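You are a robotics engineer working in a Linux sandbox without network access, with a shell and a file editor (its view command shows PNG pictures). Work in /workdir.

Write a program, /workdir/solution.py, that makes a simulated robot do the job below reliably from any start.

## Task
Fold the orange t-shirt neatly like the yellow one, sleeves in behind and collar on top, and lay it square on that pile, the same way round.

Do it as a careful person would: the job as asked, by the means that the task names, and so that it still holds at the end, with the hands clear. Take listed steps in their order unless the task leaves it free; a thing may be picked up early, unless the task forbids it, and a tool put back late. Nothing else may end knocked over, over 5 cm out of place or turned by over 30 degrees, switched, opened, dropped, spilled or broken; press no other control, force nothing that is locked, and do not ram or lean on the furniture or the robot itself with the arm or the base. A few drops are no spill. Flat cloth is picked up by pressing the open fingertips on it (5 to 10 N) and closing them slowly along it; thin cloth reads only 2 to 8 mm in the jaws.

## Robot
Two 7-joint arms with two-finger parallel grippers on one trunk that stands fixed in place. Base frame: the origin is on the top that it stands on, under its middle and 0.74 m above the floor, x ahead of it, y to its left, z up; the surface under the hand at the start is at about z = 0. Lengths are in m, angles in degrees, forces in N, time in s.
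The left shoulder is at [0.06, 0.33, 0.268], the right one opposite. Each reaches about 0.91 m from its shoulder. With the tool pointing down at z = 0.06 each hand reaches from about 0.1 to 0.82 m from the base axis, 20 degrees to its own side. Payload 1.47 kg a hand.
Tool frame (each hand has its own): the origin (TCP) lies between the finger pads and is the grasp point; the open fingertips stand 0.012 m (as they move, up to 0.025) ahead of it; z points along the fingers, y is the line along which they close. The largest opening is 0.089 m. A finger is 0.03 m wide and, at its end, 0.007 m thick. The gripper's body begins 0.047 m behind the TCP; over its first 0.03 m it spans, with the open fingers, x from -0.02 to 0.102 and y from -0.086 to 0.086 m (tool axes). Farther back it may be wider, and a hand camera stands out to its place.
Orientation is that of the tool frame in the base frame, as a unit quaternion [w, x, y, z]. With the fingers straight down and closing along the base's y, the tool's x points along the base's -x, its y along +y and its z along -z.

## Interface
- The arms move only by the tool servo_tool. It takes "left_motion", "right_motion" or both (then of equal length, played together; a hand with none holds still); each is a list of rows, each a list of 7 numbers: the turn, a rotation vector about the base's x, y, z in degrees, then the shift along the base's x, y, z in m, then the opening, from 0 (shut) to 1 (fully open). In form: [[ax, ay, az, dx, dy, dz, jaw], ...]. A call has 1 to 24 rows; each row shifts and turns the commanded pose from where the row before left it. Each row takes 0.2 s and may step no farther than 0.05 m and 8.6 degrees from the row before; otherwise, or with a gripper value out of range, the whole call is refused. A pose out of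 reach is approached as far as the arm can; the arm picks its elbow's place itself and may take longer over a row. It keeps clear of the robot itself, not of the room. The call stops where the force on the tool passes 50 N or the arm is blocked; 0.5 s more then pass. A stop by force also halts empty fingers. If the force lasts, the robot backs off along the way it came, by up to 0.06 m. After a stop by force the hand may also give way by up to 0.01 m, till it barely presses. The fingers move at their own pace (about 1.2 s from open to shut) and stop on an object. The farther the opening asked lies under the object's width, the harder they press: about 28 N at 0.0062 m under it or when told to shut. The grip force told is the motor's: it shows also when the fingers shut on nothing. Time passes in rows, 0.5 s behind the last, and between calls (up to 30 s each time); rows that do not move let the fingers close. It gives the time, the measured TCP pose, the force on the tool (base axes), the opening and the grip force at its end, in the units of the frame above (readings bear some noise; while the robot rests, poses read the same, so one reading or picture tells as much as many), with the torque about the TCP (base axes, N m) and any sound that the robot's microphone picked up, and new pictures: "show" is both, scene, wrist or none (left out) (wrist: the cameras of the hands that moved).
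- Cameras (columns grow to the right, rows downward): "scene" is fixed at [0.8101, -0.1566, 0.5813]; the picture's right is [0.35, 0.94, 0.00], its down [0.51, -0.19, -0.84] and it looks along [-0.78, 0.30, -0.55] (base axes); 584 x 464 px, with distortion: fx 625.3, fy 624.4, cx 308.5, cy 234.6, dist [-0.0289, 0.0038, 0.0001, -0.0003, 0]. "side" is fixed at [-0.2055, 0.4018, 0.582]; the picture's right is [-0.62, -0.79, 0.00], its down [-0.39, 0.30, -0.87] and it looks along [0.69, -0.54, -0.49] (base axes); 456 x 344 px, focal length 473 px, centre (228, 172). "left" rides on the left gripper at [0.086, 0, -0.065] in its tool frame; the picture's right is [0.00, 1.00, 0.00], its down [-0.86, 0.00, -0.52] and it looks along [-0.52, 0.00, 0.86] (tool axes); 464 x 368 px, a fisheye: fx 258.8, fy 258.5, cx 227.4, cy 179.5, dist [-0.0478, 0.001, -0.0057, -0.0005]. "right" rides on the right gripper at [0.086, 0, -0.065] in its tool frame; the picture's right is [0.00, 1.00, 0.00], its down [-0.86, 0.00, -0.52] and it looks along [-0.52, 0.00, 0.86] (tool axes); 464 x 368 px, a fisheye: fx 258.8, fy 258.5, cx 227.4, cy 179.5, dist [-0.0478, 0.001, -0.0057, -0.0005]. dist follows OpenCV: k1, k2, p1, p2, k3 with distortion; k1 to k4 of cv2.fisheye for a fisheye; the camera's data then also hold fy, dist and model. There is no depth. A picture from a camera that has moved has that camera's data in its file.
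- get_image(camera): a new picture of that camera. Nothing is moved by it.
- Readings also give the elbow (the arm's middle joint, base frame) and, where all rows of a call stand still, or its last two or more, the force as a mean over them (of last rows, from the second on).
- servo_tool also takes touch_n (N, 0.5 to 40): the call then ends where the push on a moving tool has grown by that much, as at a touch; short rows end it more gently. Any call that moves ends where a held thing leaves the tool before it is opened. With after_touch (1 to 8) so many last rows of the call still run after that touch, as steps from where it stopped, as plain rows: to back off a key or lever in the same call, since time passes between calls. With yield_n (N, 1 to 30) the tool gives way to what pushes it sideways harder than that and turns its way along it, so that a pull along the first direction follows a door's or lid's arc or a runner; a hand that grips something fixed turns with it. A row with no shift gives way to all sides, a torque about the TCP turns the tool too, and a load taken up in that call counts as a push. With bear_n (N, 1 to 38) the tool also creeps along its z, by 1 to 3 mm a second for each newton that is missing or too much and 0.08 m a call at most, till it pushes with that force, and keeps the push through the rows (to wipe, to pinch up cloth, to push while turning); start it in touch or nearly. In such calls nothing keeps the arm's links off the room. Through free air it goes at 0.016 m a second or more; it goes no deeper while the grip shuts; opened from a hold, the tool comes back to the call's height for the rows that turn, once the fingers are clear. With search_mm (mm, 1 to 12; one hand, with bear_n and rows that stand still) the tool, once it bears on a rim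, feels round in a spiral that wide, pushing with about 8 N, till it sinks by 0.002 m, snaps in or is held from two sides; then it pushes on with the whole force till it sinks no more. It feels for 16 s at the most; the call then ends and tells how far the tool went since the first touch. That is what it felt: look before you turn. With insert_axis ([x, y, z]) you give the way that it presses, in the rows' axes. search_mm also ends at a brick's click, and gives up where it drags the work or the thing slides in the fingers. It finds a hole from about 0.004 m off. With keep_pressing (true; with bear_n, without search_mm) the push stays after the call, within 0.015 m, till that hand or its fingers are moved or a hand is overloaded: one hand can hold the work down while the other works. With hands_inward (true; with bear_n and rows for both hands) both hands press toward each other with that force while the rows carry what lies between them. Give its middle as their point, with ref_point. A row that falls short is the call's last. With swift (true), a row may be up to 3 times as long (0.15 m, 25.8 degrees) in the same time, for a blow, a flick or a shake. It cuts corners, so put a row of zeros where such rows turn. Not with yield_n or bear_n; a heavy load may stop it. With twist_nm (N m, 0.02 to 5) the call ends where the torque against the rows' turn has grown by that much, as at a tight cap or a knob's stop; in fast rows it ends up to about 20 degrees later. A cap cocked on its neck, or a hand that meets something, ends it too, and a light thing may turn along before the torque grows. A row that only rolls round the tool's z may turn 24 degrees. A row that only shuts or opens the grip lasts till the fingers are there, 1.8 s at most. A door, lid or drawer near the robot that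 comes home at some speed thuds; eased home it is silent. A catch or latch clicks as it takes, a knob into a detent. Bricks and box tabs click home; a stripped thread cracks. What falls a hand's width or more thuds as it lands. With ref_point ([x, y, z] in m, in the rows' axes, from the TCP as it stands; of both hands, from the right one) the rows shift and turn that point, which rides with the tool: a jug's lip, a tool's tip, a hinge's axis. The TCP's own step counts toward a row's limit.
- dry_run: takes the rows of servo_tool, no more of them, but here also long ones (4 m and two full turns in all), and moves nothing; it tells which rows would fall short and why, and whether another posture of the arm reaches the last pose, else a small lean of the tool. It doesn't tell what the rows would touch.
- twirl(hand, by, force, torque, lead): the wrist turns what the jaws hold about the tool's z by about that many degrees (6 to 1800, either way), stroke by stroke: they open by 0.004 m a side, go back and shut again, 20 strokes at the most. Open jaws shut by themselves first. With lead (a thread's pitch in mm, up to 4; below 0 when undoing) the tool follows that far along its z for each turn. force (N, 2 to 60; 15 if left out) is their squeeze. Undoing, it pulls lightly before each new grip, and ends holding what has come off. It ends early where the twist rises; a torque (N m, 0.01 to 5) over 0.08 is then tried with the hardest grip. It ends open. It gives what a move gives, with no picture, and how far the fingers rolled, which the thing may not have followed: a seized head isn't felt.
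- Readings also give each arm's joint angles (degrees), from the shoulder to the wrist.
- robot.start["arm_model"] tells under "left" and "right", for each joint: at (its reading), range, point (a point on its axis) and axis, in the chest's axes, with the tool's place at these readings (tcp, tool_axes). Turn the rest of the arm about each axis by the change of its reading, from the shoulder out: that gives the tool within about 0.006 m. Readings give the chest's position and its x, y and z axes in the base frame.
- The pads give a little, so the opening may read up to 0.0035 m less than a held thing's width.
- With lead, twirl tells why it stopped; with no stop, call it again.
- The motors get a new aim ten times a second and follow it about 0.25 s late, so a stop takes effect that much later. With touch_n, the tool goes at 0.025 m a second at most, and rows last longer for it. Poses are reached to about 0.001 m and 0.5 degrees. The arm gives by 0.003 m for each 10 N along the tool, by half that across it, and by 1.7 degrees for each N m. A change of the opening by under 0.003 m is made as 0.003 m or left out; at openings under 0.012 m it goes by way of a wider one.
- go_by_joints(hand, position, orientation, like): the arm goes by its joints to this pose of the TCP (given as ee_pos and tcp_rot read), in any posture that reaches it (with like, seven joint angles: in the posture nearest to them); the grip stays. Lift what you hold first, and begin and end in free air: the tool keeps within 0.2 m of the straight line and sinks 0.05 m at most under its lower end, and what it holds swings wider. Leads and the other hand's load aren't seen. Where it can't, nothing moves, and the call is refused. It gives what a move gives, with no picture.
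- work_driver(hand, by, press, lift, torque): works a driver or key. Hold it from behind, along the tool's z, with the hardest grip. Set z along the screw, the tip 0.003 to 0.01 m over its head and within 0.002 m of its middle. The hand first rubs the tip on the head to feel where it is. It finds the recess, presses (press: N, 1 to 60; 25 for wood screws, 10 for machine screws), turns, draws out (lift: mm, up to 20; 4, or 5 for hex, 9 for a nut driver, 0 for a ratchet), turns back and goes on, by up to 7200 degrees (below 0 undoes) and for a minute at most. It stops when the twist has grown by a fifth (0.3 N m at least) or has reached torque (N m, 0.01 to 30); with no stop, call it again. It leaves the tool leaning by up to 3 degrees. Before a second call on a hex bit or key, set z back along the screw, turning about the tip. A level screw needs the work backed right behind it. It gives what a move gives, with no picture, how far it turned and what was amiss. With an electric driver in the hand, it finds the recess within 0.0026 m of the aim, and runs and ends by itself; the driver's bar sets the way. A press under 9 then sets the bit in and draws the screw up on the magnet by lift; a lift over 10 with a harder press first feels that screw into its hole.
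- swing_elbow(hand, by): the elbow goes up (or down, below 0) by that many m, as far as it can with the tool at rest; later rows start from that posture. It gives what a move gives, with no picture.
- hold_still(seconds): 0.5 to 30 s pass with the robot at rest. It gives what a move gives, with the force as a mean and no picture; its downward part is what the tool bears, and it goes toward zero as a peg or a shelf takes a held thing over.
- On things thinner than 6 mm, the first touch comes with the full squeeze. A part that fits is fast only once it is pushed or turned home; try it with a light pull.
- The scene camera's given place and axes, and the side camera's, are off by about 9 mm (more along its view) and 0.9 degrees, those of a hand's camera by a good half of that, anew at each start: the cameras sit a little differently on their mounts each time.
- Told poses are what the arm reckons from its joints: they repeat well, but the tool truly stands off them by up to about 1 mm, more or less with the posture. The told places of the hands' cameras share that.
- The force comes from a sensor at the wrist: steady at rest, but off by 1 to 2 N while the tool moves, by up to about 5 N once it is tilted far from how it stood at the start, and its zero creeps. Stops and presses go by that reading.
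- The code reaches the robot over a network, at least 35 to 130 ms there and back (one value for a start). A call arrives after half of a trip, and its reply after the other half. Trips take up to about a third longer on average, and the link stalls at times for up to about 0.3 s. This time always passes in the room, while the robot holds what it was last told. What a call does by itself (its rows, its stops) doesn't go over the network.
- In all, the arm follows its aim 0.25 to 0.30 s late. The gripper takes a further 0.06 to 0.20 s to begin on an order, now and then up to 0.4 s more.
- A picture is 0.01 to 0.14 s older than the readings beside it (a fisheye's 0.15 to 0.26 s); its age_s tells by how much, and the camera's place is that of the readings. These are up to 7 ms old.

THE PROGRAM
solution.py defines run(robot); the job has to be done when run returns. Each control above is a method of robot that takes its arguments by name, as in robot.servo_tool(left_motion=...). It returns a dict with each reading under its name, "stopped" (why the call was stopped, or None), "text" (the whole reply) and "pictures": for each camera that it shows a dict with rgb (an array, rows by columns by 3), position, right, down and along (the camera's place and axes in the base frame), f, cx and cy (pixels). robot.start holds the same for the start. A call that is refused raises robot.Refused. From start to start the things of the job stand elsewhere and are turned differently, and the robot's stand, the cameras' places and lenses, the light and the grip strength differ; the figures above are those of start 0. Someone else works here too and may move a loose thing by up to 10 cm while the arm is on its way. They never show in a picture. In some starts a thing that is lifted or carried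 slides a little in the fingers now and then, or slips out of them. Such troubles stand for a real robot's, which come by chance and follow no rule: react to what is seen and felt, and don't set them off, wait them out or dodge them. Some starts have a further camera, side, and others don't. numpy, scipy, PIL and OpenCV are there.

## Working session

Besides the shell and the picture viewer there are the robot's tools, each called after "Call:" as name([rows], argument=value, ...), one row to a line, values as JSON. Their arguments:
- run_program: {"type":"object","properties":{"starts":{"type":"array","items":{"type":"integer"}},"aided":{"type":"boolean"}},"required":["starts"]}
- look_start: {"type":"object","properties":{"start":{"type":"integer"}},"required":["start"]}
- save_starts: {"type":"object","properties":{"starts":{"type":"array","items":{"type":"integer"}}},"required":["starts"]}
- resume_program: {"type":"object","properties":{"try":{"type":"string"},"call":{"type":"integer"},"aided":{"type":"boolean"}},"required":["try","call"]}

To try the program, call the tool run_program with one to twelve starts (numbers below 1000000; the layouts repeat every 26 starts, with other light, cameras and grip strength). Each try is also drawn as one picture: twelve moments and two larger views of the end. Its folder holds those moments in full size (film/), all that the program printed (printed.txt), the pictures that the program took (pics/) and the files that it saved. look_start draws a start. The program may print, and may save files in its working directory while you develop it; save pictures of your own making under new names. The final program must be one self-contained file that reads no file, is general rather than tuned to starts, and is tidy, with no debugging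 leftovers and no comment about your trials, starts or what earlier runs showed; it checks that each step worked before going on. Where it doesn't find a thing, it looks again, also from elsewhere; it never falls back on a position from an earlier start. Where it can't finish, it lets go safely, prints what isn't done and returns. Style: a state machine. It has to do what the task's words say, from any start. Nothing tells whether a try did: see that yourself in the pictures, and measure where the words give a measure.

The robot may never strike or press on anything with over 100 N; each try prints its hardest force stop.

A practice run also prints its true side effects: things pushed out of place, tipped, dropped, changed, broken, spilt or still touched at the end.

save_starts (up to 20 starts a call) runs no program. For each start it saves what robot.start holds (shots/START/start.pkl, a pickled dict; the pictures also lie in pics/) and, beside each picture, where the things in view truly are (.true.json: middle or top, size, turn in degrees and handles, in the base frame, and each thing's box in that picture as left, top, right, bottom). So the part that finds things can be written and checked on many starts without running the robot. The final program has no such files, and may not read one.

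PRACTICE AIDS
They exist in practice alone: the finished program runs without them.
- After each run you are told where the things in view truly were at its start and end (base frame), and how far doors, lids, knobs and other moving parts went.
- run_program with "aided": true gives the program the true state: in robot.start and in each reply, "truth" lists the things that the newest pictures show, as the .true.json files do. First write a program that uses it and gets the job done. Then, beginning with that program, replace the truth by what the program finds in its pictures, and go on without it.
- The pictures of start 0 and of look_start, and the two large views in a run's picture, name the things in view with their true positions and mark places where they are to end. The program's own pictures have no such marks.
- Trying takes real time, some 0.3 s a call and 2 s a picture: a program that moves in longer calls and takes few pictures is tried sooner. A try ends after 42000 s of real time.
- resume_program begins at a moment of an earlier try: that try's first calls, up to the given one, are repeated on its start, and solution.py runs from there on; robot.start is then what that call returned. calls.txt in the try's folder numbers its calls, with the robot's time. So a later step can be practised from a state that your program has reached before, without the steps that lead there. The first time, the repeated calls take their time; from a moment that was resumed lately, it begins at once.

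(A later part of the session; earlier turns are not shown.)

```bash
cd /workdir && wc -l src/* && cat src/1_geometry.py src/2_model.py
```

```text
   64 src/0_dev.py
   78 src/1_geometry.py
  206 src/2_model.py
  209 src/3_arms.py
  169 src/4_sight.py
  183 src/5_shirt.py
  171 src/6_plan.py
   97 src/7_eyes.py
  192 src/8_hands.py
  238 src/9_job.py
 1607 total
"""Spread the crumpled orange t-shirt, fold it like the yellow one and lay it on that pile.

A pose of a hand is [x, y, z, yaw, tilt_x, tilt_y]: the fingers point down, turned by yaw (at 0 the
camera is toward -x), and then swing toward the tilt vector by its length. A frame on the table is
[x, y, direction]; places in it are given across (to the left) and along. Metres and degrees.
"""
import itertools

import cv2
import numpy as np
from scipy import ndimage, optimize
from scipy.spatial.transform import Rotation


class Setback(Exception):
    """A step did not work; the job goes on from a fresh look."""


# ------------------------------------------------------------------------------------ geometry

def norm(v):
    return np.linalg.norm(v, axis=-1)


def unit(v):
    return v / (norm(v)[..., None] + 1e-12)


def heading(angle):
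    return np.stack([np.cos(np.radians(angle)), np.sin(np.radians(angle))], -1)


def bearing(v):
    return np.degrees(np.arctan2(v[..., 1], v[..., 0]))


def wrap(angle, middle=0.0):
    return (angle - middle + 180) % 360 - 180 + middle


def between(a, b, count):
    return np.linspace(np.asarray(a, float), np.asarray(b, float), count)


def on_table(frame, across, along):
    frame = np.asarray(frame, float)
    return (frame[..., :2] + np.asarray(across)[..., None] * heading(frame[..., 2] + 90)
            + np.asarray(along)[..., None] * heading(frame[..., 2]))


def in_frame(frame, xy):
    frame = np.asarray(frame, float)
    offset = xy - frame[..., :2]
    return (offset * heading(frame[..., 2] + 90)).sum(-1), (offset * heading(frame[..., 2])).sum(-1)


class Grid:
    """A raster over a part of the table, x down its rows and y along its columns."""

    def __init__(self, low, high, cell):
        self.low, self.cell = np.asarray(low, float), cell
        self.xy = np.stack(np.meshgrid(*(np.arange(a, b, cell) for a, b in zip(low, high)), indexing="ij"), -1)

    def read(self, field, xy):
        index = np.moveaxis((np.asarray(xy) - self.low) / self.cell, -1, 0)
        return ndimage.map_coordinates(field, index.reshape(2, -1), order=1, mode="nearest").reshape(index.shape[1:])

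    def distance(self, mask):
        """Distance to the mask, below zero inside it."""
        outside, inside = (cv2.distanceTransform(m.astype(np.uint8), cv2.DIST_L2, cv2.DIST_MASK_PRECISE)
                           for m in (~mask, mask))
        return np.clip(np.where(mask, 0.5 - inside, outside - 0.5) * self.cell, -1, 1)

    def grown(self, mask, by):
        return self.distance(mask) < by

    def opened(self, mask, by):
        return self.grown(self.grown(mask, -by), by) & mask


# ----------------------------------------------------------------------------- model of the arms

HANDS = ("left", "right")
SHOULDERS = np.array([[0.06, 0.33, 0.268], [0.06, -0.33, 0.268]])
UPPER_ARM, FOREARM, HAND_LENGTH, WRIST_OFFSET = 0.298, 0.351, 0.247, 0.076
LEAST_REACH, EASY_REACH = 0.13, 0.615  # from the shoulder to the wrist
LEAST_RADIUS = 0.135  # from the column under the shoulder to the fingers
WRIST_RANGE = ((-5.0, 343.0), (17.0, 365.0))  # of the yaw, counted from the hand's bearing at its shoulder
MOST_TWIST = 30.0
MOST_PITCH = 33.0
HAND_BALLS = np.array([  # x, y, z in the tool frame, and radius
    [0, 0, 0.002, 0.023], [0, 0.03, -0.05, 0.03], [0, -0.03, -0.05, 0.03],
    [0, 0.02, -0.11, 0.04], [0, -0.02, -0.11, 0.04], [-0.042, 0, -0.11, 0.028],
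    [0.088, 0, -0.068, 0.025], [0.055, 0, -0.11, 0.02], [0, 0, -0.17, 0.045], [0, 0, -0.24, 0.052]])
ARM_RADII = np.array([0.08, 0.075, 0.085, 0.09, 0.075])  # wrist, forearm twice, elbow, upper arm
RADII = np.r_[HAND_BALLS[:, 3], ARM_RADII]
BARE_RADII = np.r_[HAND_BALLS[:, 3], ARM_RADII - (0.018, 0.012, 0.01, 0, 0)]  # without what the arms keep between them
POST_BALLS = np.array([[0, 0, 0.03, 0.06]] + [[-0.01, 0, z, 0.035] for z in np.arange(0.1, 0.75, 0.06)])
COLUMN_BALLS = np.array([[[*s[:2], z, r] for z, r in ((0.04, 0.055), (0.12, 0.055), (0.2, 0.06), (0.28, 0.085))]
                         for s in SHOULDERS])
FINGERS_DOWN = Rotation.from_rotvec([0, np.pi, 0])
BLOCKED = 100.0


def attitude(poses):
    poses = np.atleast_2d(poses)
    lean = Rotation.from_rotvec(np.c_[poses[:, 5], -poses[:, 4], np.zeros(len(poses))], degrees=True)
    return lean * Rotation.from_rotvec(np.outer(poses[:, 3], [0, 0, 1]), degrees=True) * FINGERS_DOWN


def wrist_yaw(hand, xy, yaw):
    """The same yaw, counted so that it lies in the range of the wrist."""
    return wrap(yaw, bearing(xy - SHOULDERS[hand, :2]) + np.mean(WRIST_RANGE[hand]))


def stance(hand, xy, z, yaw, tilt=0.0, level=0.0):
    """Poses at these places, leant and twisted no more than the arm needs to get there.

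    At level 1 the hand leans only about its closing line, so that both fingertips meet the table.
    """
    xy = np.atleast_2d(xy)
    out = xy - SHOULDERS[hand, :2]
    radius, radial, rise = norm(out), unit(out), z - SHOULDERS[hand, 2]
    lever, skew = np.hypot(HAND_LENGTH, WRIST_OFFSET), np.arctan2(WRIST_OFFSET, HAND_LENGTH)
    span = np.hypot(radius, rise)
    stretch = (span ** 2 + lever ** 2 - EASY_REACH ** 2) / (2 * span * lever)
    least = np.degrees(np.arctan2(rise, radius) + np.arcsin(np.clip(stretch, -1, 1)) - skew)
    most = np.degrees(np.arcsin(np.clip((radius - 0.17) / lever, -1, 1)) - skew)
    tilt = tilt + np.zeros_like(xy)
    given = (tilt * radial).sum(-1)
    more = np.maximum(np.minimum(given, most), least) - given

    low, high = WRIST_RANGE[hand]
    turn = yaw - bearing(out)
    askew = wrap(2 * turn) / 2
    free = np.degrees(np.arccos(np.clip(abs(np.maximum(np.minimum(0, most), least)) / MOST_PITCH, 0, 1)))
    wanted = np.clip(turn - level * (askew - np.clip(askew, -free, free)), low + 12, high - 12)
    yaw = yaw + np.clip(wanted - turn, -MOST_TWIST, MOST_TWIST)

    ahead = heading(yaw)
    share = (ahead * radial).sum(-1)
    pitch = np.clip((tilt * ahead).sum(-1) + more * share / np.maximum(share ** 2, 0.2), -MOST_PITCH, MOST_PITCH)
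    level = np.reshape(level, (-1, 1))
    tilt = (1 - level) * (tilt + more[:, None] * radial) + level * pitch[:, None] * ahead
    return np.c_[xy, z + np.zeros(len(xy)), yaw, tilt]


def pair_stance(pairs, turns, level=0.0, tilt=0.0):
    """Poses of both hands for rows of [x, y, z, bearing from the right hand to the left, half their distance].

    The jaws close across the line between the hands; turns gives each hand's yaw from it in half turns.
    """
    pairs = np.atleast_2d(pairs)
    line = heading(pairs[:, 3])
    apart = np.interp(pairs[:, 4:], (0.075, 0.14), (11, 0))
    dodge = np.interp(pairs[:, 4:], (0.058, 0.09), (13, 0))
    faces_camera = (turns[1] == 1, turns[0] == 0)
    return np.stack([stance(hand, pairs[:, :2] + side * pairs[:, 4:] * line, pairs[:, 2], pairs[:, 3] + 180 * turns[hand],
                            tilt - side * (apart + dodge * faces_camera[hand]) * line, level)
                     for hand, side in enumerate((1, -1))], 1)


def distortion(poses):
    """How much the jaws are twisted from closing across the line between the hands."""
    twists = wrap(2 * (poses[..., 3] - bearing(poses[:, :1, :2] - poses[:, 1:, :2]))) / 2
    return ((twists / 30) ** 2).sum(-1)


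def pair_at(left, right, z):
    return np.stack([*np.moveaxis((left + right) / 2, -1, 0), np.full(left.shape[:-1], z),
                     wrap(bearing(left - right), 90), norm(left - right) / 2], -1)


def arm_balls(hand, poses):
    """Middles of the balls that cover the hand and the arm, and the distance from shoulder to wrist."""
    axes = attitude(poses).as_matrix()
    shoulder, along = SHOULDERS[hand], axes[:, :, 2]
    flange = poses[:, :3] - HAND_LENGTH * along
    back = unit((shoulder - poses[:, :3]) * [1, 1, 0])
    wrist = flange + WRIST_OFFSET * unit(back - along * (back * along).sum(-1, keepdims=True))
    span, way = norm(wrist - shoulder), unit(wrist - shoulder)
    foot = np.clip((span ** 2 + UPPER_ARM ** 2 - FOREARM ** 2) / (2 * span), -UPPER_ARM, UPPER_ARM)
    elbow = (shoulder + foot[:, None] * way
             + np.sqrt(UPPER_ARM ** 2 - foot ** 2)[:, None] * unit([0, 0, 1] - way * way[:, 2:]))
    arm = np.stack([wrist, (2 * wrist + elbow) / 3, (wrist + 2 * elbow) / 3, elbow, (elbow + shoulder) / 2], 1)
    grip = poses[:, None, :3] + HAND_BALLS[:, :3] @ axes.transpose(0, 2, 1)
    return np.concatenate([grip, arm], 1).astype(np.float32), span


def ball_gaps(middles, radii, others, other_radii):
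    squares = ((middles ** 2).sum(-1)[..., :, None] + (others ** 2).sum(-1)[..., None, :]
               - 2 * middles @ np.swapaxes(others, -1, -2))
    return np.sqrt(np.maximum(squares, 0)) - radii[:, None] - other_radii


def ball_gap(middles, radii, balls):
    return ball_gaps(middles, radii, balls[:, :3], balls[:, 3]).min((-1, -2))


def tightness(gap, ample, weight=1.0):
    """0 with ample room, the weight where the room ends, BLOCKED and more beyond that."""
    return weight * np.clip(1 - gap / ample, 0, 3) ** 2 + BLOCKED * (gap < 0) * (1 - np.maximum(gap / ample, -2))


def arm_strain(room, hand, poses):
    """How awkward these poses are for one arm, and its balls."""
    balls, span = arm_balls(hand, poses)
    low, high = WRIST_RANGE[hand]
    out = poses[:, :2] - SHOULDERS[hand, :2]
    turn = poses[:, 3] - bearing(out)
    fixed = np.r_[POST_BALLS, COLUMN_BALLS[1 - hand]]
    column, count = COLUMN_BALLS[hand], len(HAND_BALLS)
    strain = (tightness(UPPER_ARM + FOREARM - 0.008 - span, 0.03) + tightness(span - LEAST_REACH, 0.05, 3)
              + tightness(norm(out) - LEAST_RADIUS, 0.05, 3) + tightness(np.minimum(turn - low, high - turn), 30, 3)
              + tightness(ball_gap(balls, RADII, fixed) - 0.005, 0.06, 2)
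              + tightness(ball_gap(balls[:, :count], RADII[:count], column) - 0.005, 0.04)
              + tightness(room.tall_gap(balls, BARE_RADII) - 0.005, 0.06, 2)
              + tightness(room.low_gap(balls, BARE_RADII), 0.01)
              + (norm(poses[:, 4:]) / np.interp(poses[:, 2], (0.04, 0.3), (30, 60))) ** 2)
    return strain, balls


def strain(room, poses):
    """How awkward these poses (rows by hands by 6) are for both arms together."""
    (left, left_balls), (right, right_balls) = (arm_strain(room, hand, poses[:, hand]) for hand in (0, 1))
    gaps, above_wrist = ball_gaps(left_balls, RADII, right_balls, RADII), len(HAND_BALLS) + 1
    elbow_room = np.minimum(gaps[:, above_wrist:].min((1, 2)), gaps[:, :, above_wrist:].min((1, 2)))
    return left + right + tightness(gaps.min((1, 2)), 0.04) + tightness(elbow_room - 0.015, 0.13, 10)


def burden(room, poses, care=0.0):
    """The strain of poses of any shape. Care is the weight given to keeping the cloth between the hands straight."""
    parts = np.array_split(poses.reshape(-1, 2, 6), poses.size // 24000 + 1)
    return np.concatenate([strain(room, part) + care * distortion(part) for part in parts]).reshape(poses.shape[:-2])


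def eased(room, legs, count, hands=(0, 1), level=0.0, fixed=0, care=0.0, rounds=14, samples=160):
    """Twist and lean the hands along each leg so that the arms have more room; give the legs and their worst burdens.

    The change passes through count evenly spaced knots, of which the first fixed ones stay as they are.
    """
    rows = np.arange(legs.shape[1])
    blend = np.maximum(1 - abs(np.linspace(0, count - 1, len(rows))[:, None] - np.arange(count)), 0)[:, fixed:]
    level = np.broadcast_to(level, len(rows))[:, None, None]
    free = np.isin((0, 1), hands)[:, None]

    def varied(changes, rows):
        poses = np.repeat(legs[:, None, rows], changes.shape[1], 1)
        poses[..., 3:] += np.einsum("nk,lskhc->lsnhc", blend[rows], changes * free)
        ahead = heading(poses[..., 3])
        pitch = np.clip((poses[..., 4:] * ahead).sum(-1, keepdims=True), -MOST_PITCH, MOST_PITCH)
        poses[..., 4:] += level[rows] * free * (pitch * ahead - poses[..., 4:])
        return poses

    def costs(changes):
        burdens = burden(room, varied(changes, np.unique(np.linspace(0, rows[-1], 3 * count - 2).round().astype(int))), care)
        return burdens.max(-1) + burdens.mean(-1) + ((changes * free / [30, 60, 60]) ** 2).sum((3, 4)).mean(-1)

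    random = np.random.default_rng(0)
    best = middle = np.zeros((len(legs), 1, count - fixed, 2, 3))
    spread = np.full_like(best, 18.0)
    for _ in range(rounds if costs(best).max() > 2 else 0):
        noise = random.standard_normal((samples, *best.shape[2:]))
        tries = np.concatenate([best, np.clip(middle + spread * noise, -45, 45)], 1)
        elite = np.take_along_axis(tries, np.argsort(costs(tries))[:, :samples // 10 + 2, None, None, None], 1)
        best, middle = elite[:, :1], elite.mean(1, keepdims=True)
        spread = 0.6 * elite.std(1, keepdims=True) + 0.4 * spread
    result = varied(best, rows)[:, 0]
    return result, burden(room, result, care).max(-1)


def eased_path(room, legs, levels, hands=(0, 1), start=None, care=0.0):
    """Ease legs one after another, each beginning as the one before ends; give them and the worst strain."""
    path, worst = [], 0.0
    for leg, level in zip(legs, levels):
        if start is not None:
            leg = leg.copy()
            leg[..., 3:] += np.linspace(1, 0, len(leg))[:, None, None] * (start - leg[0])[:, 3:]
        (leg,), (most,) = eased(room, leg[None], *((2, hands, level, 0) if start is None else (3, hands, level, 1)), care)
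        path.append(leg)
        worst, start = max(worst, most), leg[-1]
        if worst >= BLOCKED:
            break
    return path, worst
```

```bash
cd /workdir && cat src/3_arms.py src/6_plan.py
```

```text
# ------------------------------------------------------------------------------- moving the arms

TIP = 0.025  # from the tool's origin to the ends of the fingers
FULL_OPENING = 0.089
EMPTY = 0.0009  # jaws that read less hold nothing
PARKED_JOINTS = (-32, 0, 118, 0, 94)  # the second to the sixth, with the elbow straight above the arm


class Arms:
    """Both arms. A leg is an array of poses, rows by hands by 6; a path is a list of legs."""

    def __init__(self, robot):
        self.robot = robot
        self.read(robot.start)
        self.jaws = np.minimum(self.widths / FULL_OPENING, 1.0)

    def read(self, reply):
        poses = []
        for hand, name in enumerate(HANDS):
            place = np.array(reply[name + "_ee_pos"], float)
            turned = Rotation.from_quat(np.roll(reply[name + "_tcp_rot"], -1))
            along = turned.apply([0, 0, 1])
            tilt = unit(along[:2]) * np.degrees(np.arctan2(norm(along[:2]), -along[2]))
            yaw = bearing((attitude([0, 0, 0, 0, *tilt]).inv() * turned).apply([1, 0, 0])[0] * [1, -1, 1])
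            wrist = (1 - 2 * hand) * reply[name + "_joint angles"][-1]
            yaw = wrap(yaw, bearing(place[:2] - SHOULDERS[hand, :2]) + 180 + wrist)
            poses.append([*place, yaw, *tilt])
        self.poses = np.array(poses)
        self.widths = np.array([reply[name + "_grip_width"] for name in HANDS])
        self.elbows = np.array([reply[name + "_elbow"] for name in HANDS])
        self.flipped = np.array([abs(reply[name + "_joint angles"][2]) > 100 for name in HANDS])
        self.reading = reply  #DEV

    def steps(self, path, stride, turn):
        """The path cut into even steps, beginning where the hands are."""
        cut = [self.poses]
        for leg in path:
            leg = np.concatenate([[cut[-1]], leg])
            change = np.diff(leg, axis=0)
            effort = np.maximum(norm(change[..., :3]) / stride, (abs(change[..., 3]) + norm(change[..., 4:])) / turn)
            done = np.r_[0, np.cumsum(effort.max(1) + 1e-9)]
            marks = np.linspace(0, done[-1], int(done[-1]) + 2)[1:]
            cut.extend(np.stack([np.interp(marks, done, c) for c in leg.reshape(-1, 12).T], 1).reshape(-1, 2, 6))
        return np.array(cut)

    @staticmethod
    def motions(hands, poses, jaws):
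        motions = {}
        for hand in hands:
            turned = attitude(poses[:, hand])
            motions[HANDS[hand] + "_motion"] = np.c_[(turned[1:] * turned[:-1].inv()).as_rotvec(degrees=True),
                                                     np.diff(poses[:, hand, :3], axis=0), jaws[:, hand]].tolist()
        return motions

    def send(self, hands, poses, jaws, **options):
        """Play the rows; tell why they stopped, or None."""
        for first in range(0, len(jaws), 24):
            rows = slice(first, first + 24)
            reply = self.robot.servo_tool(**self.motions(hands, poses[first:first + 25], jaws[rows]), **options)
            self.jaws[list(hands)] = jaws[rows][-1, list(hands)]
            self.read(reply)
            log_move(self, hands, poses[first:first + 25][-1], options)  #DEV
            if reply["stopped"]:
                return reply["stopped"]
        return None

    def move(self, path, jaw=None, hands=None, stride=0.045, **options):
        poses = self.steps(path, stride, 24 if options.get("swift") else 8)
        if hands is None:
            hands = [hand for hand in (0, 1) if np.ptp(poses[:, hand] * [1, 1, 1, .002, .002, .002], 0).max() > 0.002]
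        if not len(hands):
            return None
        jaws = np.tile(self.jaws if jaw is None else np.broadcast_to(jaw, 2), (len(poses) - 1, 1))
        return self.send(hands, poses, jaws, **options)

    def follow(self, path, **options):
        """Move, and make sure that the hands got to the end."""
        stopped = self.move(path, **options)
        if stopped or not self.at(path[-1][-1]):
            raise Setback(stopped or "a hand fell short")

    def at(self, poses):
        return norm(self.poses[:, :3] - poses[:, :3]).max() < 0.02

    def grip(self, hands, openings, **options):
        return self.send(hands, np.repeat(self.poses[None], len(openings) + 1, 0),
                         np.repeat(np.array(openings, float)[:, None], 2, 1), **options)

    def rise(self, z):
        high = self.poses.copy()
        high[:, 2] = np.maximum(high[:, 2], z)
        self.move([high[None]])

    def in_reach(self, path):
        """Ask the robot whether it could follow the path."""
        for stride in (0.12, 0.2, 0.35, 1.0):
            poses = self.steps(path, stride, stride * 250)
            if len(poses) <= 25:
                break
        poses = poses[:25]
        hands = [hand for hand in (0, 1) if np.ptp(poses[:, hand], 0).max() > 0] or [0]
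        try:
            reply = self.robot.dry_run(**self.motions(hands, poses, np.full((len(poses) - 1, 2), 0.4)))
        except self.robot.Refused:
            log("dry refused", __import__("sys").exc_info()[1])  #DEV
            return True
        log("dry", reply["text"]) if "fall short" in reply["text"] else None  #DEV
        return "fall short" not in reply["text"]

    @staticmethod
    def swing(start, end, height):
        """A path that lifts the hands, swings them round their shoulders and lowers them."""
        moving = [hand for hand in (0, 1) if abs(start[hand] - end[hand]).max() > 1e-6]
        legs = [np.repeat(poses[None], count, 0) for poses, count in ((start, 5), (start, 15), (end, 5))]
        for hand in moving:
            a, b = start[hand], end[hand]
            outs = np.array([a[:2], b[:2]]) - SHOULDERS[hand, :2]
            round_way = SHOULDERS[hand, :2] + between(*norm(outs), 15)[:, None] * heading(between(*bearing(outs), 15))
            rest = between(a[2:], b[2:], 15)
            over = stance(hand, round_way, np.maximum(rest[:, 0], height), rest[:, 1], rest[:, 2:])
            for leg, poses in zip(legs, (between(a, over[0], 5), over, between(over[-1], b, 5))):
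                leg[:, hand] = poses
        return [leg for leg in legs if np.ptp(leg, 0).max() > 1e-3]

    def routes(self, room, end):
        """Ways for the empty hands to these poses, the least awkward first."""
        start = self.poses
        ways = [[start, end], [start, np.array([end[0], start[1]]), end], [start, np.array([start[0], end[1]]), end]]
        for hand in (0, 1):
            one, two = start.copy(), end.copy()
            one[hand] = two[hand] = parking(room, hand)[0]
            ways += [[start, one, two, end], [start, one, end]]
        found = {}
        for way, height in itertools.product(ways, (0.16, 0.36)):
            path = [leg for a, b in zip(way, way[1:]) for leg in self.swing(a, b, height)] or [end[None]]
            cost = strain(room, np.concatenate(path))
            freed = np.argmax(cost < BLOCKED)
            if freed <= 8 and cost[:freed + 1].max() < cost[0] + 5 and cost[freed:].max() < BLOCKED:
                found[round(cost[freed:].max() + cost[freed:].mean() + 0.15 * len(path), 3)] = path
        return [found[cost] for cost in sorted(found)]

    def part(self, room):
        """Draw each hand a little way toward its own side, by whichever way is free."""
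        for hand in np.argsort(self.poses[:, 1] * (1, -1)):
            homeward = bearing(parking(room, hand)[0, :2] - self.poses[hand, :2])
            ends = np.repeat(self.poses[None], 10, 0)
            ends[:, hand, :2] += 0.1 * heading(homeward + np.repeat((0, 40, -40, 80, -80), 2))
            ends[:, hand, 2] = np.maximum(ends[:, hand, 2], np.tile((0.12, 0.22), 5))
            cost = strain(room, ends)
            for index in np.argsort(cost)[:4]:
                if cost[index] < max(BLOCKED, strain(room, self.poses[None])[0]) and self.in_reach([ends[[index]]]):
                    if not self.move([ends[[index]]]):
                        break

    def travel(self, room, end, jaw=None):
        """Bring the empty hands to these poses."""
        if strain(room, end[None])[0] >= BLOCKED:
            raise Setback("no room for the hands there")
        for _ in range(4):
            path = next(filter(self.in_reach, self.routes(room, end)[:4]), None)
            if path is not None:
                self.move([part for leg in path for part in (leg, leg[-1:])], jaw, (0, 1), stride=0.1, swift=True)
                if self.at(end):
                    return
            log("part")  #DEV
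            self.part(room)
        raise Setback("no free way for the hands")

    def get_ready(self, room, poses, most_turn, most_stray):
        """If a wrist has far to turn for these poses or an elbow has strayed, park the arms and set their joints."""
        turns = np.clip(wrist_turns(poses), 20, 340)
        elbows = [arm_balls(hand, self.poses[[hand]])[0][0, -2] for hand in (0, 1)]

        def amiss():
            return (abs(turns - wrist_turns(self.poses)) > most_turn) | self.flipped

        if not (amiss() | (norm(self.elbows - elbows) > most_stray)).any():
            return
        parked = np.array([parking(room, hand)[0] for hand in (0, 1)])
        bearings = bearing(parked[:, :2] - SHOULDERS[:, :2])
        parked[:, 3] = bearings + np.clip(wrist_turns(self.poses), 40, 320)
        self.travel(room, parked)
        parked[:, 3] = bearings + turns
        for hand, side in enumerate((1, -1)):
            if amiss()[hand] or norm(self.elbows[hand] - arm_balls(hand, parked[[hand]])[0][0, -2]) > most_stray:
                try:
                    self.read(self.robot.go_by_joints(
                        hand=HANDS[hand], position=parked[hand, :3].tolist(),
                        orientation=np.roll(attitude(parked[hand]).as_quat()[0], 1).tolist(),
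                        like=[-side * bearings[hand], *PARKED_JOINTS, side * (turns[hand] - 180)]))
                    log_move(self, [hand], parked, ["joints"])  #DEV
                except self.robot.Refused:
                    log("joints refused", __import__("sys").exc_info()[1])  #DEV
                    continue


def wrist_turns(poses):
    return poses[:, 3] - bearing(poses[:, :2] - SHOULDERS[:, :2])


def parking(room, hand):
    """Poses that keep a hand out of the way, the easiest first."""
    side = 1 - 2 * hand
    angles = side * np.array([35.0, 55.0, 15.0, 75.0])
    poses = stance(hand, SHOULDERS[hand, :2] + 0.3 * heading(angles), 0.4, angles + 180)
    cost = arm_strain(room, hand, poses)[0] + 0.01 * np.arange(len(poses))
    return poses[np.argsort(cost)]


# -------------------------------------------------------------------------------------- planning

PINCH_Z, LAY_Z = 0.03, 0.04
CORNER_HALF = 0.066  # half the distance of the hands on the corners of the folded shirt
TURNS = list(itertools.product((1, 0, -1), (0, 1, 2)))
CLOSE_TURNS = [turns for turns in TURNS if turns != (0, 1)]  # side by side, the cameras cannot both be inward
# The ways to hang the shirt: the left one of the two grips on the pattern, the way along the pattern in
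# which the hands then lay it out, and how far it hangs down. A blind hold is reckoned as one near the top.
HANGS = {"hem": ((0.14, 0.016), -1, 0.41), "blind": ((0.125, 0.355), 1, 0.36)}
HANG_COST = 4.0
HANG_CARE, FLAP_CARE, PACKET_CARE = 0.3, 1.5, 6.0
FLAP_GRIPS = np.array([(0.142, 0.02), (0.182, 0.295)])  # at the corner of the hem and at the end of the sleeve
BODY_RIM = np.array([(side * a, b) for side in (1, -1) for a, b in
                     [(0.05, 0.425), (0.13, 0.385), *itertools.product((0.05, BODY_HALF), np.arange(0, 0.36, 0.06))]])
SLEEVE_RIM = np.array([(0.2, 0.24), (0.21, 0.29), (0.19, 0.35), (-0.2, 0.24), (-0.21, 0.29), (-0.19, 0.35)])


def plain_cost(room, poses, level=0.0, care=0.0):
    """The burden of poses as they are; hopeless ones are not worked out."""
    out = poses[..., :2] - SHOULDERS[:, :2]
    turns = poses[..., 3] - bearing(out)
    low, high = np.array(WRIST_RANGE).T
    hopeful = (((turns > low) & (turns < high) & (norm(out) < 0.9)).all(-1)
               & (poses[:, 0, 1] - poses[:, 1, 1] > -0.77 * norm(poses[:, 0, :2] - poses[:, 1, :2])))
    cost = np.full(len(poses), 9 * BLOCKED)
    if hopeful.any():
        cost[hopeful] = burden(room, poses[hopeful], care)
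    return cost


def rough_cost(room, poses, level=0.0, care=0.0):
    """The same, guessing that the hands can twist and lean out of a slight block."""
    cost = plain_cost(room, poses, level, care)
    return np.where((cost >= BLOCKED) & (cost < 3.5 * BLOCKED), 4 + 8 * cost / BLOCKED, cost)


def eased_cost(room, poses, level=0.0, care=0.0):
    """The same, working out whether they can."""
    cost = plain_cost(room, poses, level, care)
    rows = (cost >= BLOCKED) & (cost < 3.5 * BLOCKED)
    if rows.any():
        cost[rows] = 2 + eased(room, poses[rows, None], 1, level=level, care=care, rounds=6, samples=24)[1]
    return cost


def pair_on(frames, across, along, z):
    """The pair poses with the left hand at this place in the frames and the right hand opposite."""
    return pair_at(on_table(frames, across, along), on_table(frames, -across, along), z)


class Pile:
    """The pile of folded shirts. Its frame runs from the middle of the folded edge to the collar."""

    def __init__(self, frame, width, length, top):
        self.frame, self.width, self.length, self.top = np.asarray(frame, float), width, length, top
        self.middle = on_table(self.frame, 0, length / 2)

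    def landing(self, left_side, half=CORNER_HALF):
        """The course of pair poses that draws the hanging, folded shirt over the collar's end onto the pile."""
        beyond = self.length + 0.04
        places = np.r_[[(beyond, self.length + 0.03)], between((beyond, self.length + 0.015), (0.06, 0.042), 9),
                       [(0.026, 0.032)]]
        return np.array([pair_on(self.frame, left_side * half, along, self.top + z) for along, z in places])


class Planner:
    """Where to lay the shirt so that it can be folded there, and by which grips to get it there.

    A hold is the side of the pattern that the left hand is on as the shirt lies face down, and the turns
    of the hands. A face is 1 for face down and -1 for face up.
    """

    def __init__(self, room, pile):
        self.room, self.pile = room, pile
        lattice = np.mgrid[0.2:0.7:0.025, -0.45:0.46:0.025, 0:360:15]
        middles = lattice.reshape(3, -1).T
        frames = np.c_[middles[:, :2] - 0.21 * heading(middles[:, 2]), middles[:, 2]]
        cramped = self.cramped(frames)
        keep = np.argsort(cramped + 8 * norm(middles[:, :2] - (0.35, 0)))[:3000]
        keep = keep[cramped[keep] < BLOCKED]
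        self.frames = frames[keep]

        def with_margin(costs):
            """Raise the costs of places whose neighbours are bad, as the cloth falls only roughly as planned."""
            sums = np.zeros((2, len(frames)))
            sums[0, keep], sums[1, keep] = np.minimum(costs, BLOCKED), 1
            total, count = (ndimage.uniform_filter(part.reshape(lattice.shape[1:]), 3, mode="wrap") for part in sums)
            return costs + 0.15 * total.ravel()[keep] / count.ravel()[keep]

        holds = list(itertools.product((1, -1), TURNS))
        pick, self.lay = {}, {}
        for grip, (side, turns) in itertools.product(HANGS, holds):
            course = self.course(self.frames, grip, side)
            self.lay[grip, side, turns] = cramped[keep] + np.max([rough_cost(room, pair_stance(pairs, turns), 0.0, HANG_CARE)
                                                                  for pairs in course[[1, 7, -1]]], 0)
            if grip == "hem":
                pick[side, turns] = with_margin(rough_cost(room, pair_stance(course[-1], turns, 1.0), 1.0, HANG_CARE))
        ways = [(side, turns) for side in (1, -1) for turns in CLOSE_TURNS if abs(pile.landing(side)[0, 3] - 90) < 140]
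        legs = np.array([pair_stance(pile.landing(side), turns) for side, turns in ways])
        landings = dict(zip(ways, eased(room, legs, 2, care=PACKET_CARE, samples=60)[1]))
        self.landings = {key: cost - min(landings.values()) for key, cost in landings.items()}
        self.fold = with_margin(self.fold_cost(self.frames))

        # For each face and place, what remains to be done if the shirt is next hung by its hem
        self.onward = {face: np.full(len(self.frames), 9 * BLOCKED) for face in (1, -1)}
        for _ in range(3):
            held = {hold: self.choices(*hold).min(initial=9 * BLOCKED) for hold in holds}
            self.onward = {face: np.min([pick[side, turns] + held[side * face, turns] for side, turns in holds], 0)
                           for face in (1, -1)}

    def holds_for(self, room, pile):
        """Whether the pile and the other things still stand as they did for this plan."""
        near = (norm(room.grid.xy - (0.3, 0)) < 0.45) & (np.maximum(room.floor, self.room.floor) < 0.1)
        return (norm(pile.middle - self.pile.middle) < 0.01 and abs(wrap(pile.frame[2] - self.pile.frame[2])) < 5
                and np.percentile(abs(room.floor - self.room.floor)[near], 95) < 0.02)

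    @staticmethod
    def course(frames, grip, side):
        """The pair poses by which the hanging shirt is laid into these frames, from just above the table on."""
        (across, along), way, drop = HANGS[grip]
        places = np.r_[[(drop, drop + 0.04)], between((drop, drop), (0, 0), 10)]
        return np.array([pair_on(frames, side * across, along - way * back, LAY_Z + z) for back, z in places])

    def choices(self, side, turns):
        """For each place where a shirt held by its hem may be laid, face down and face up, the cost of all the rest."""
        return HANG_COST + np.array([self.lay["hem", side, turns] + np.minimum(self.fold, self.onward[1]),
                                     self.lay["hem", -side, turns] + self.onward[-1]])

    def blind_choices(self, turns):
        """The same for a hold on unknown places, which is taken to leave the hem trailing, either side up."""
        rests = np.array([self.onward[face] for face in (1, -1)])
        rest = np.minimum(rests, rests.min() + 20).mean(0) + rests.min(0) - rests.min()
        return HANG_COST + np.array([self.lay["blind", side, turns] + rest for side in (1, -1)])

    def best_places(self, costs, count=2):
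        """The cheapest places that lie well apart."""
        costs = costs.copy()
        for _ in range(count if len(costs) else 0):
            best = np.argmin(costs)
            yield best
            costs[(norm(self.frames[:, :2] - self.frames[best, :2]) < 0.06)
                  & (abs(wrap(self.frames[:, 2] - self.frames[best, 2])) < 20)] = np.inf

    def cramped(self, frames):
        body, sleeves = (self.room.grid.read(self.room.floor, on_table(frames[:, None], *rim.T))
                         for rim in (BODY_RIM, SLEEVE_RIM))
        return tightness(body.min(1) + 0.012, 0.06, 8) + tightness(sleeves.min(1) + 0.05, 0.075, 4)

    def fold_cost(self, frames, cost_of=rough_cost):
        """How awkward it is to fold in both sides, to halve the shirt and to move it to the pile from these frames."""
        frames = np.atleast_2d(frames)

        def move(start, end, turns, care):
            return np.maximum(*(cost_of(self.room, pair_stance(pairs, turns, level), level, care)
                                for pairs, level in ((start, 1.0), (end, 0.0))))

        total = 0
        for side in (1, -1):
            picks = [on_table(frames, side * across, along) for across, along in FLAP_GRIPS]
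            puts = [on_table(frames, side * (self.pile.width - across), along) for across, along in FLAP_GRIPS]
            total += np.min([move(pair_at(*picks[::order], PINCH_Z), pair_at(*puts[::order], LAY_Z), turns, FLAP_CARE)
                             for order, turns in itertools.product((1, -1), TURNS)], 0)
        halving, moving = [], []
        for side, turns in itertools.product((1, -1), CLOSE_TURNS):
            hem, middle, top = (pair_on(frames, side * CORNER_HALF, along, LAY_Z) for along in (0.015, 0.2, 0.38))
            halving.append(move(hem, top, turns, PACKET_CARE / 2))
            moving.append(cost_of(self.room, pair_stance(middle, turns, 1.0), 1.0, PACKET_CARE)
                          + self.landings.get((-side, turns), 5 * BLOCKED))
        return total + np.min(halving, 0) + np.min(moving, 0)
```

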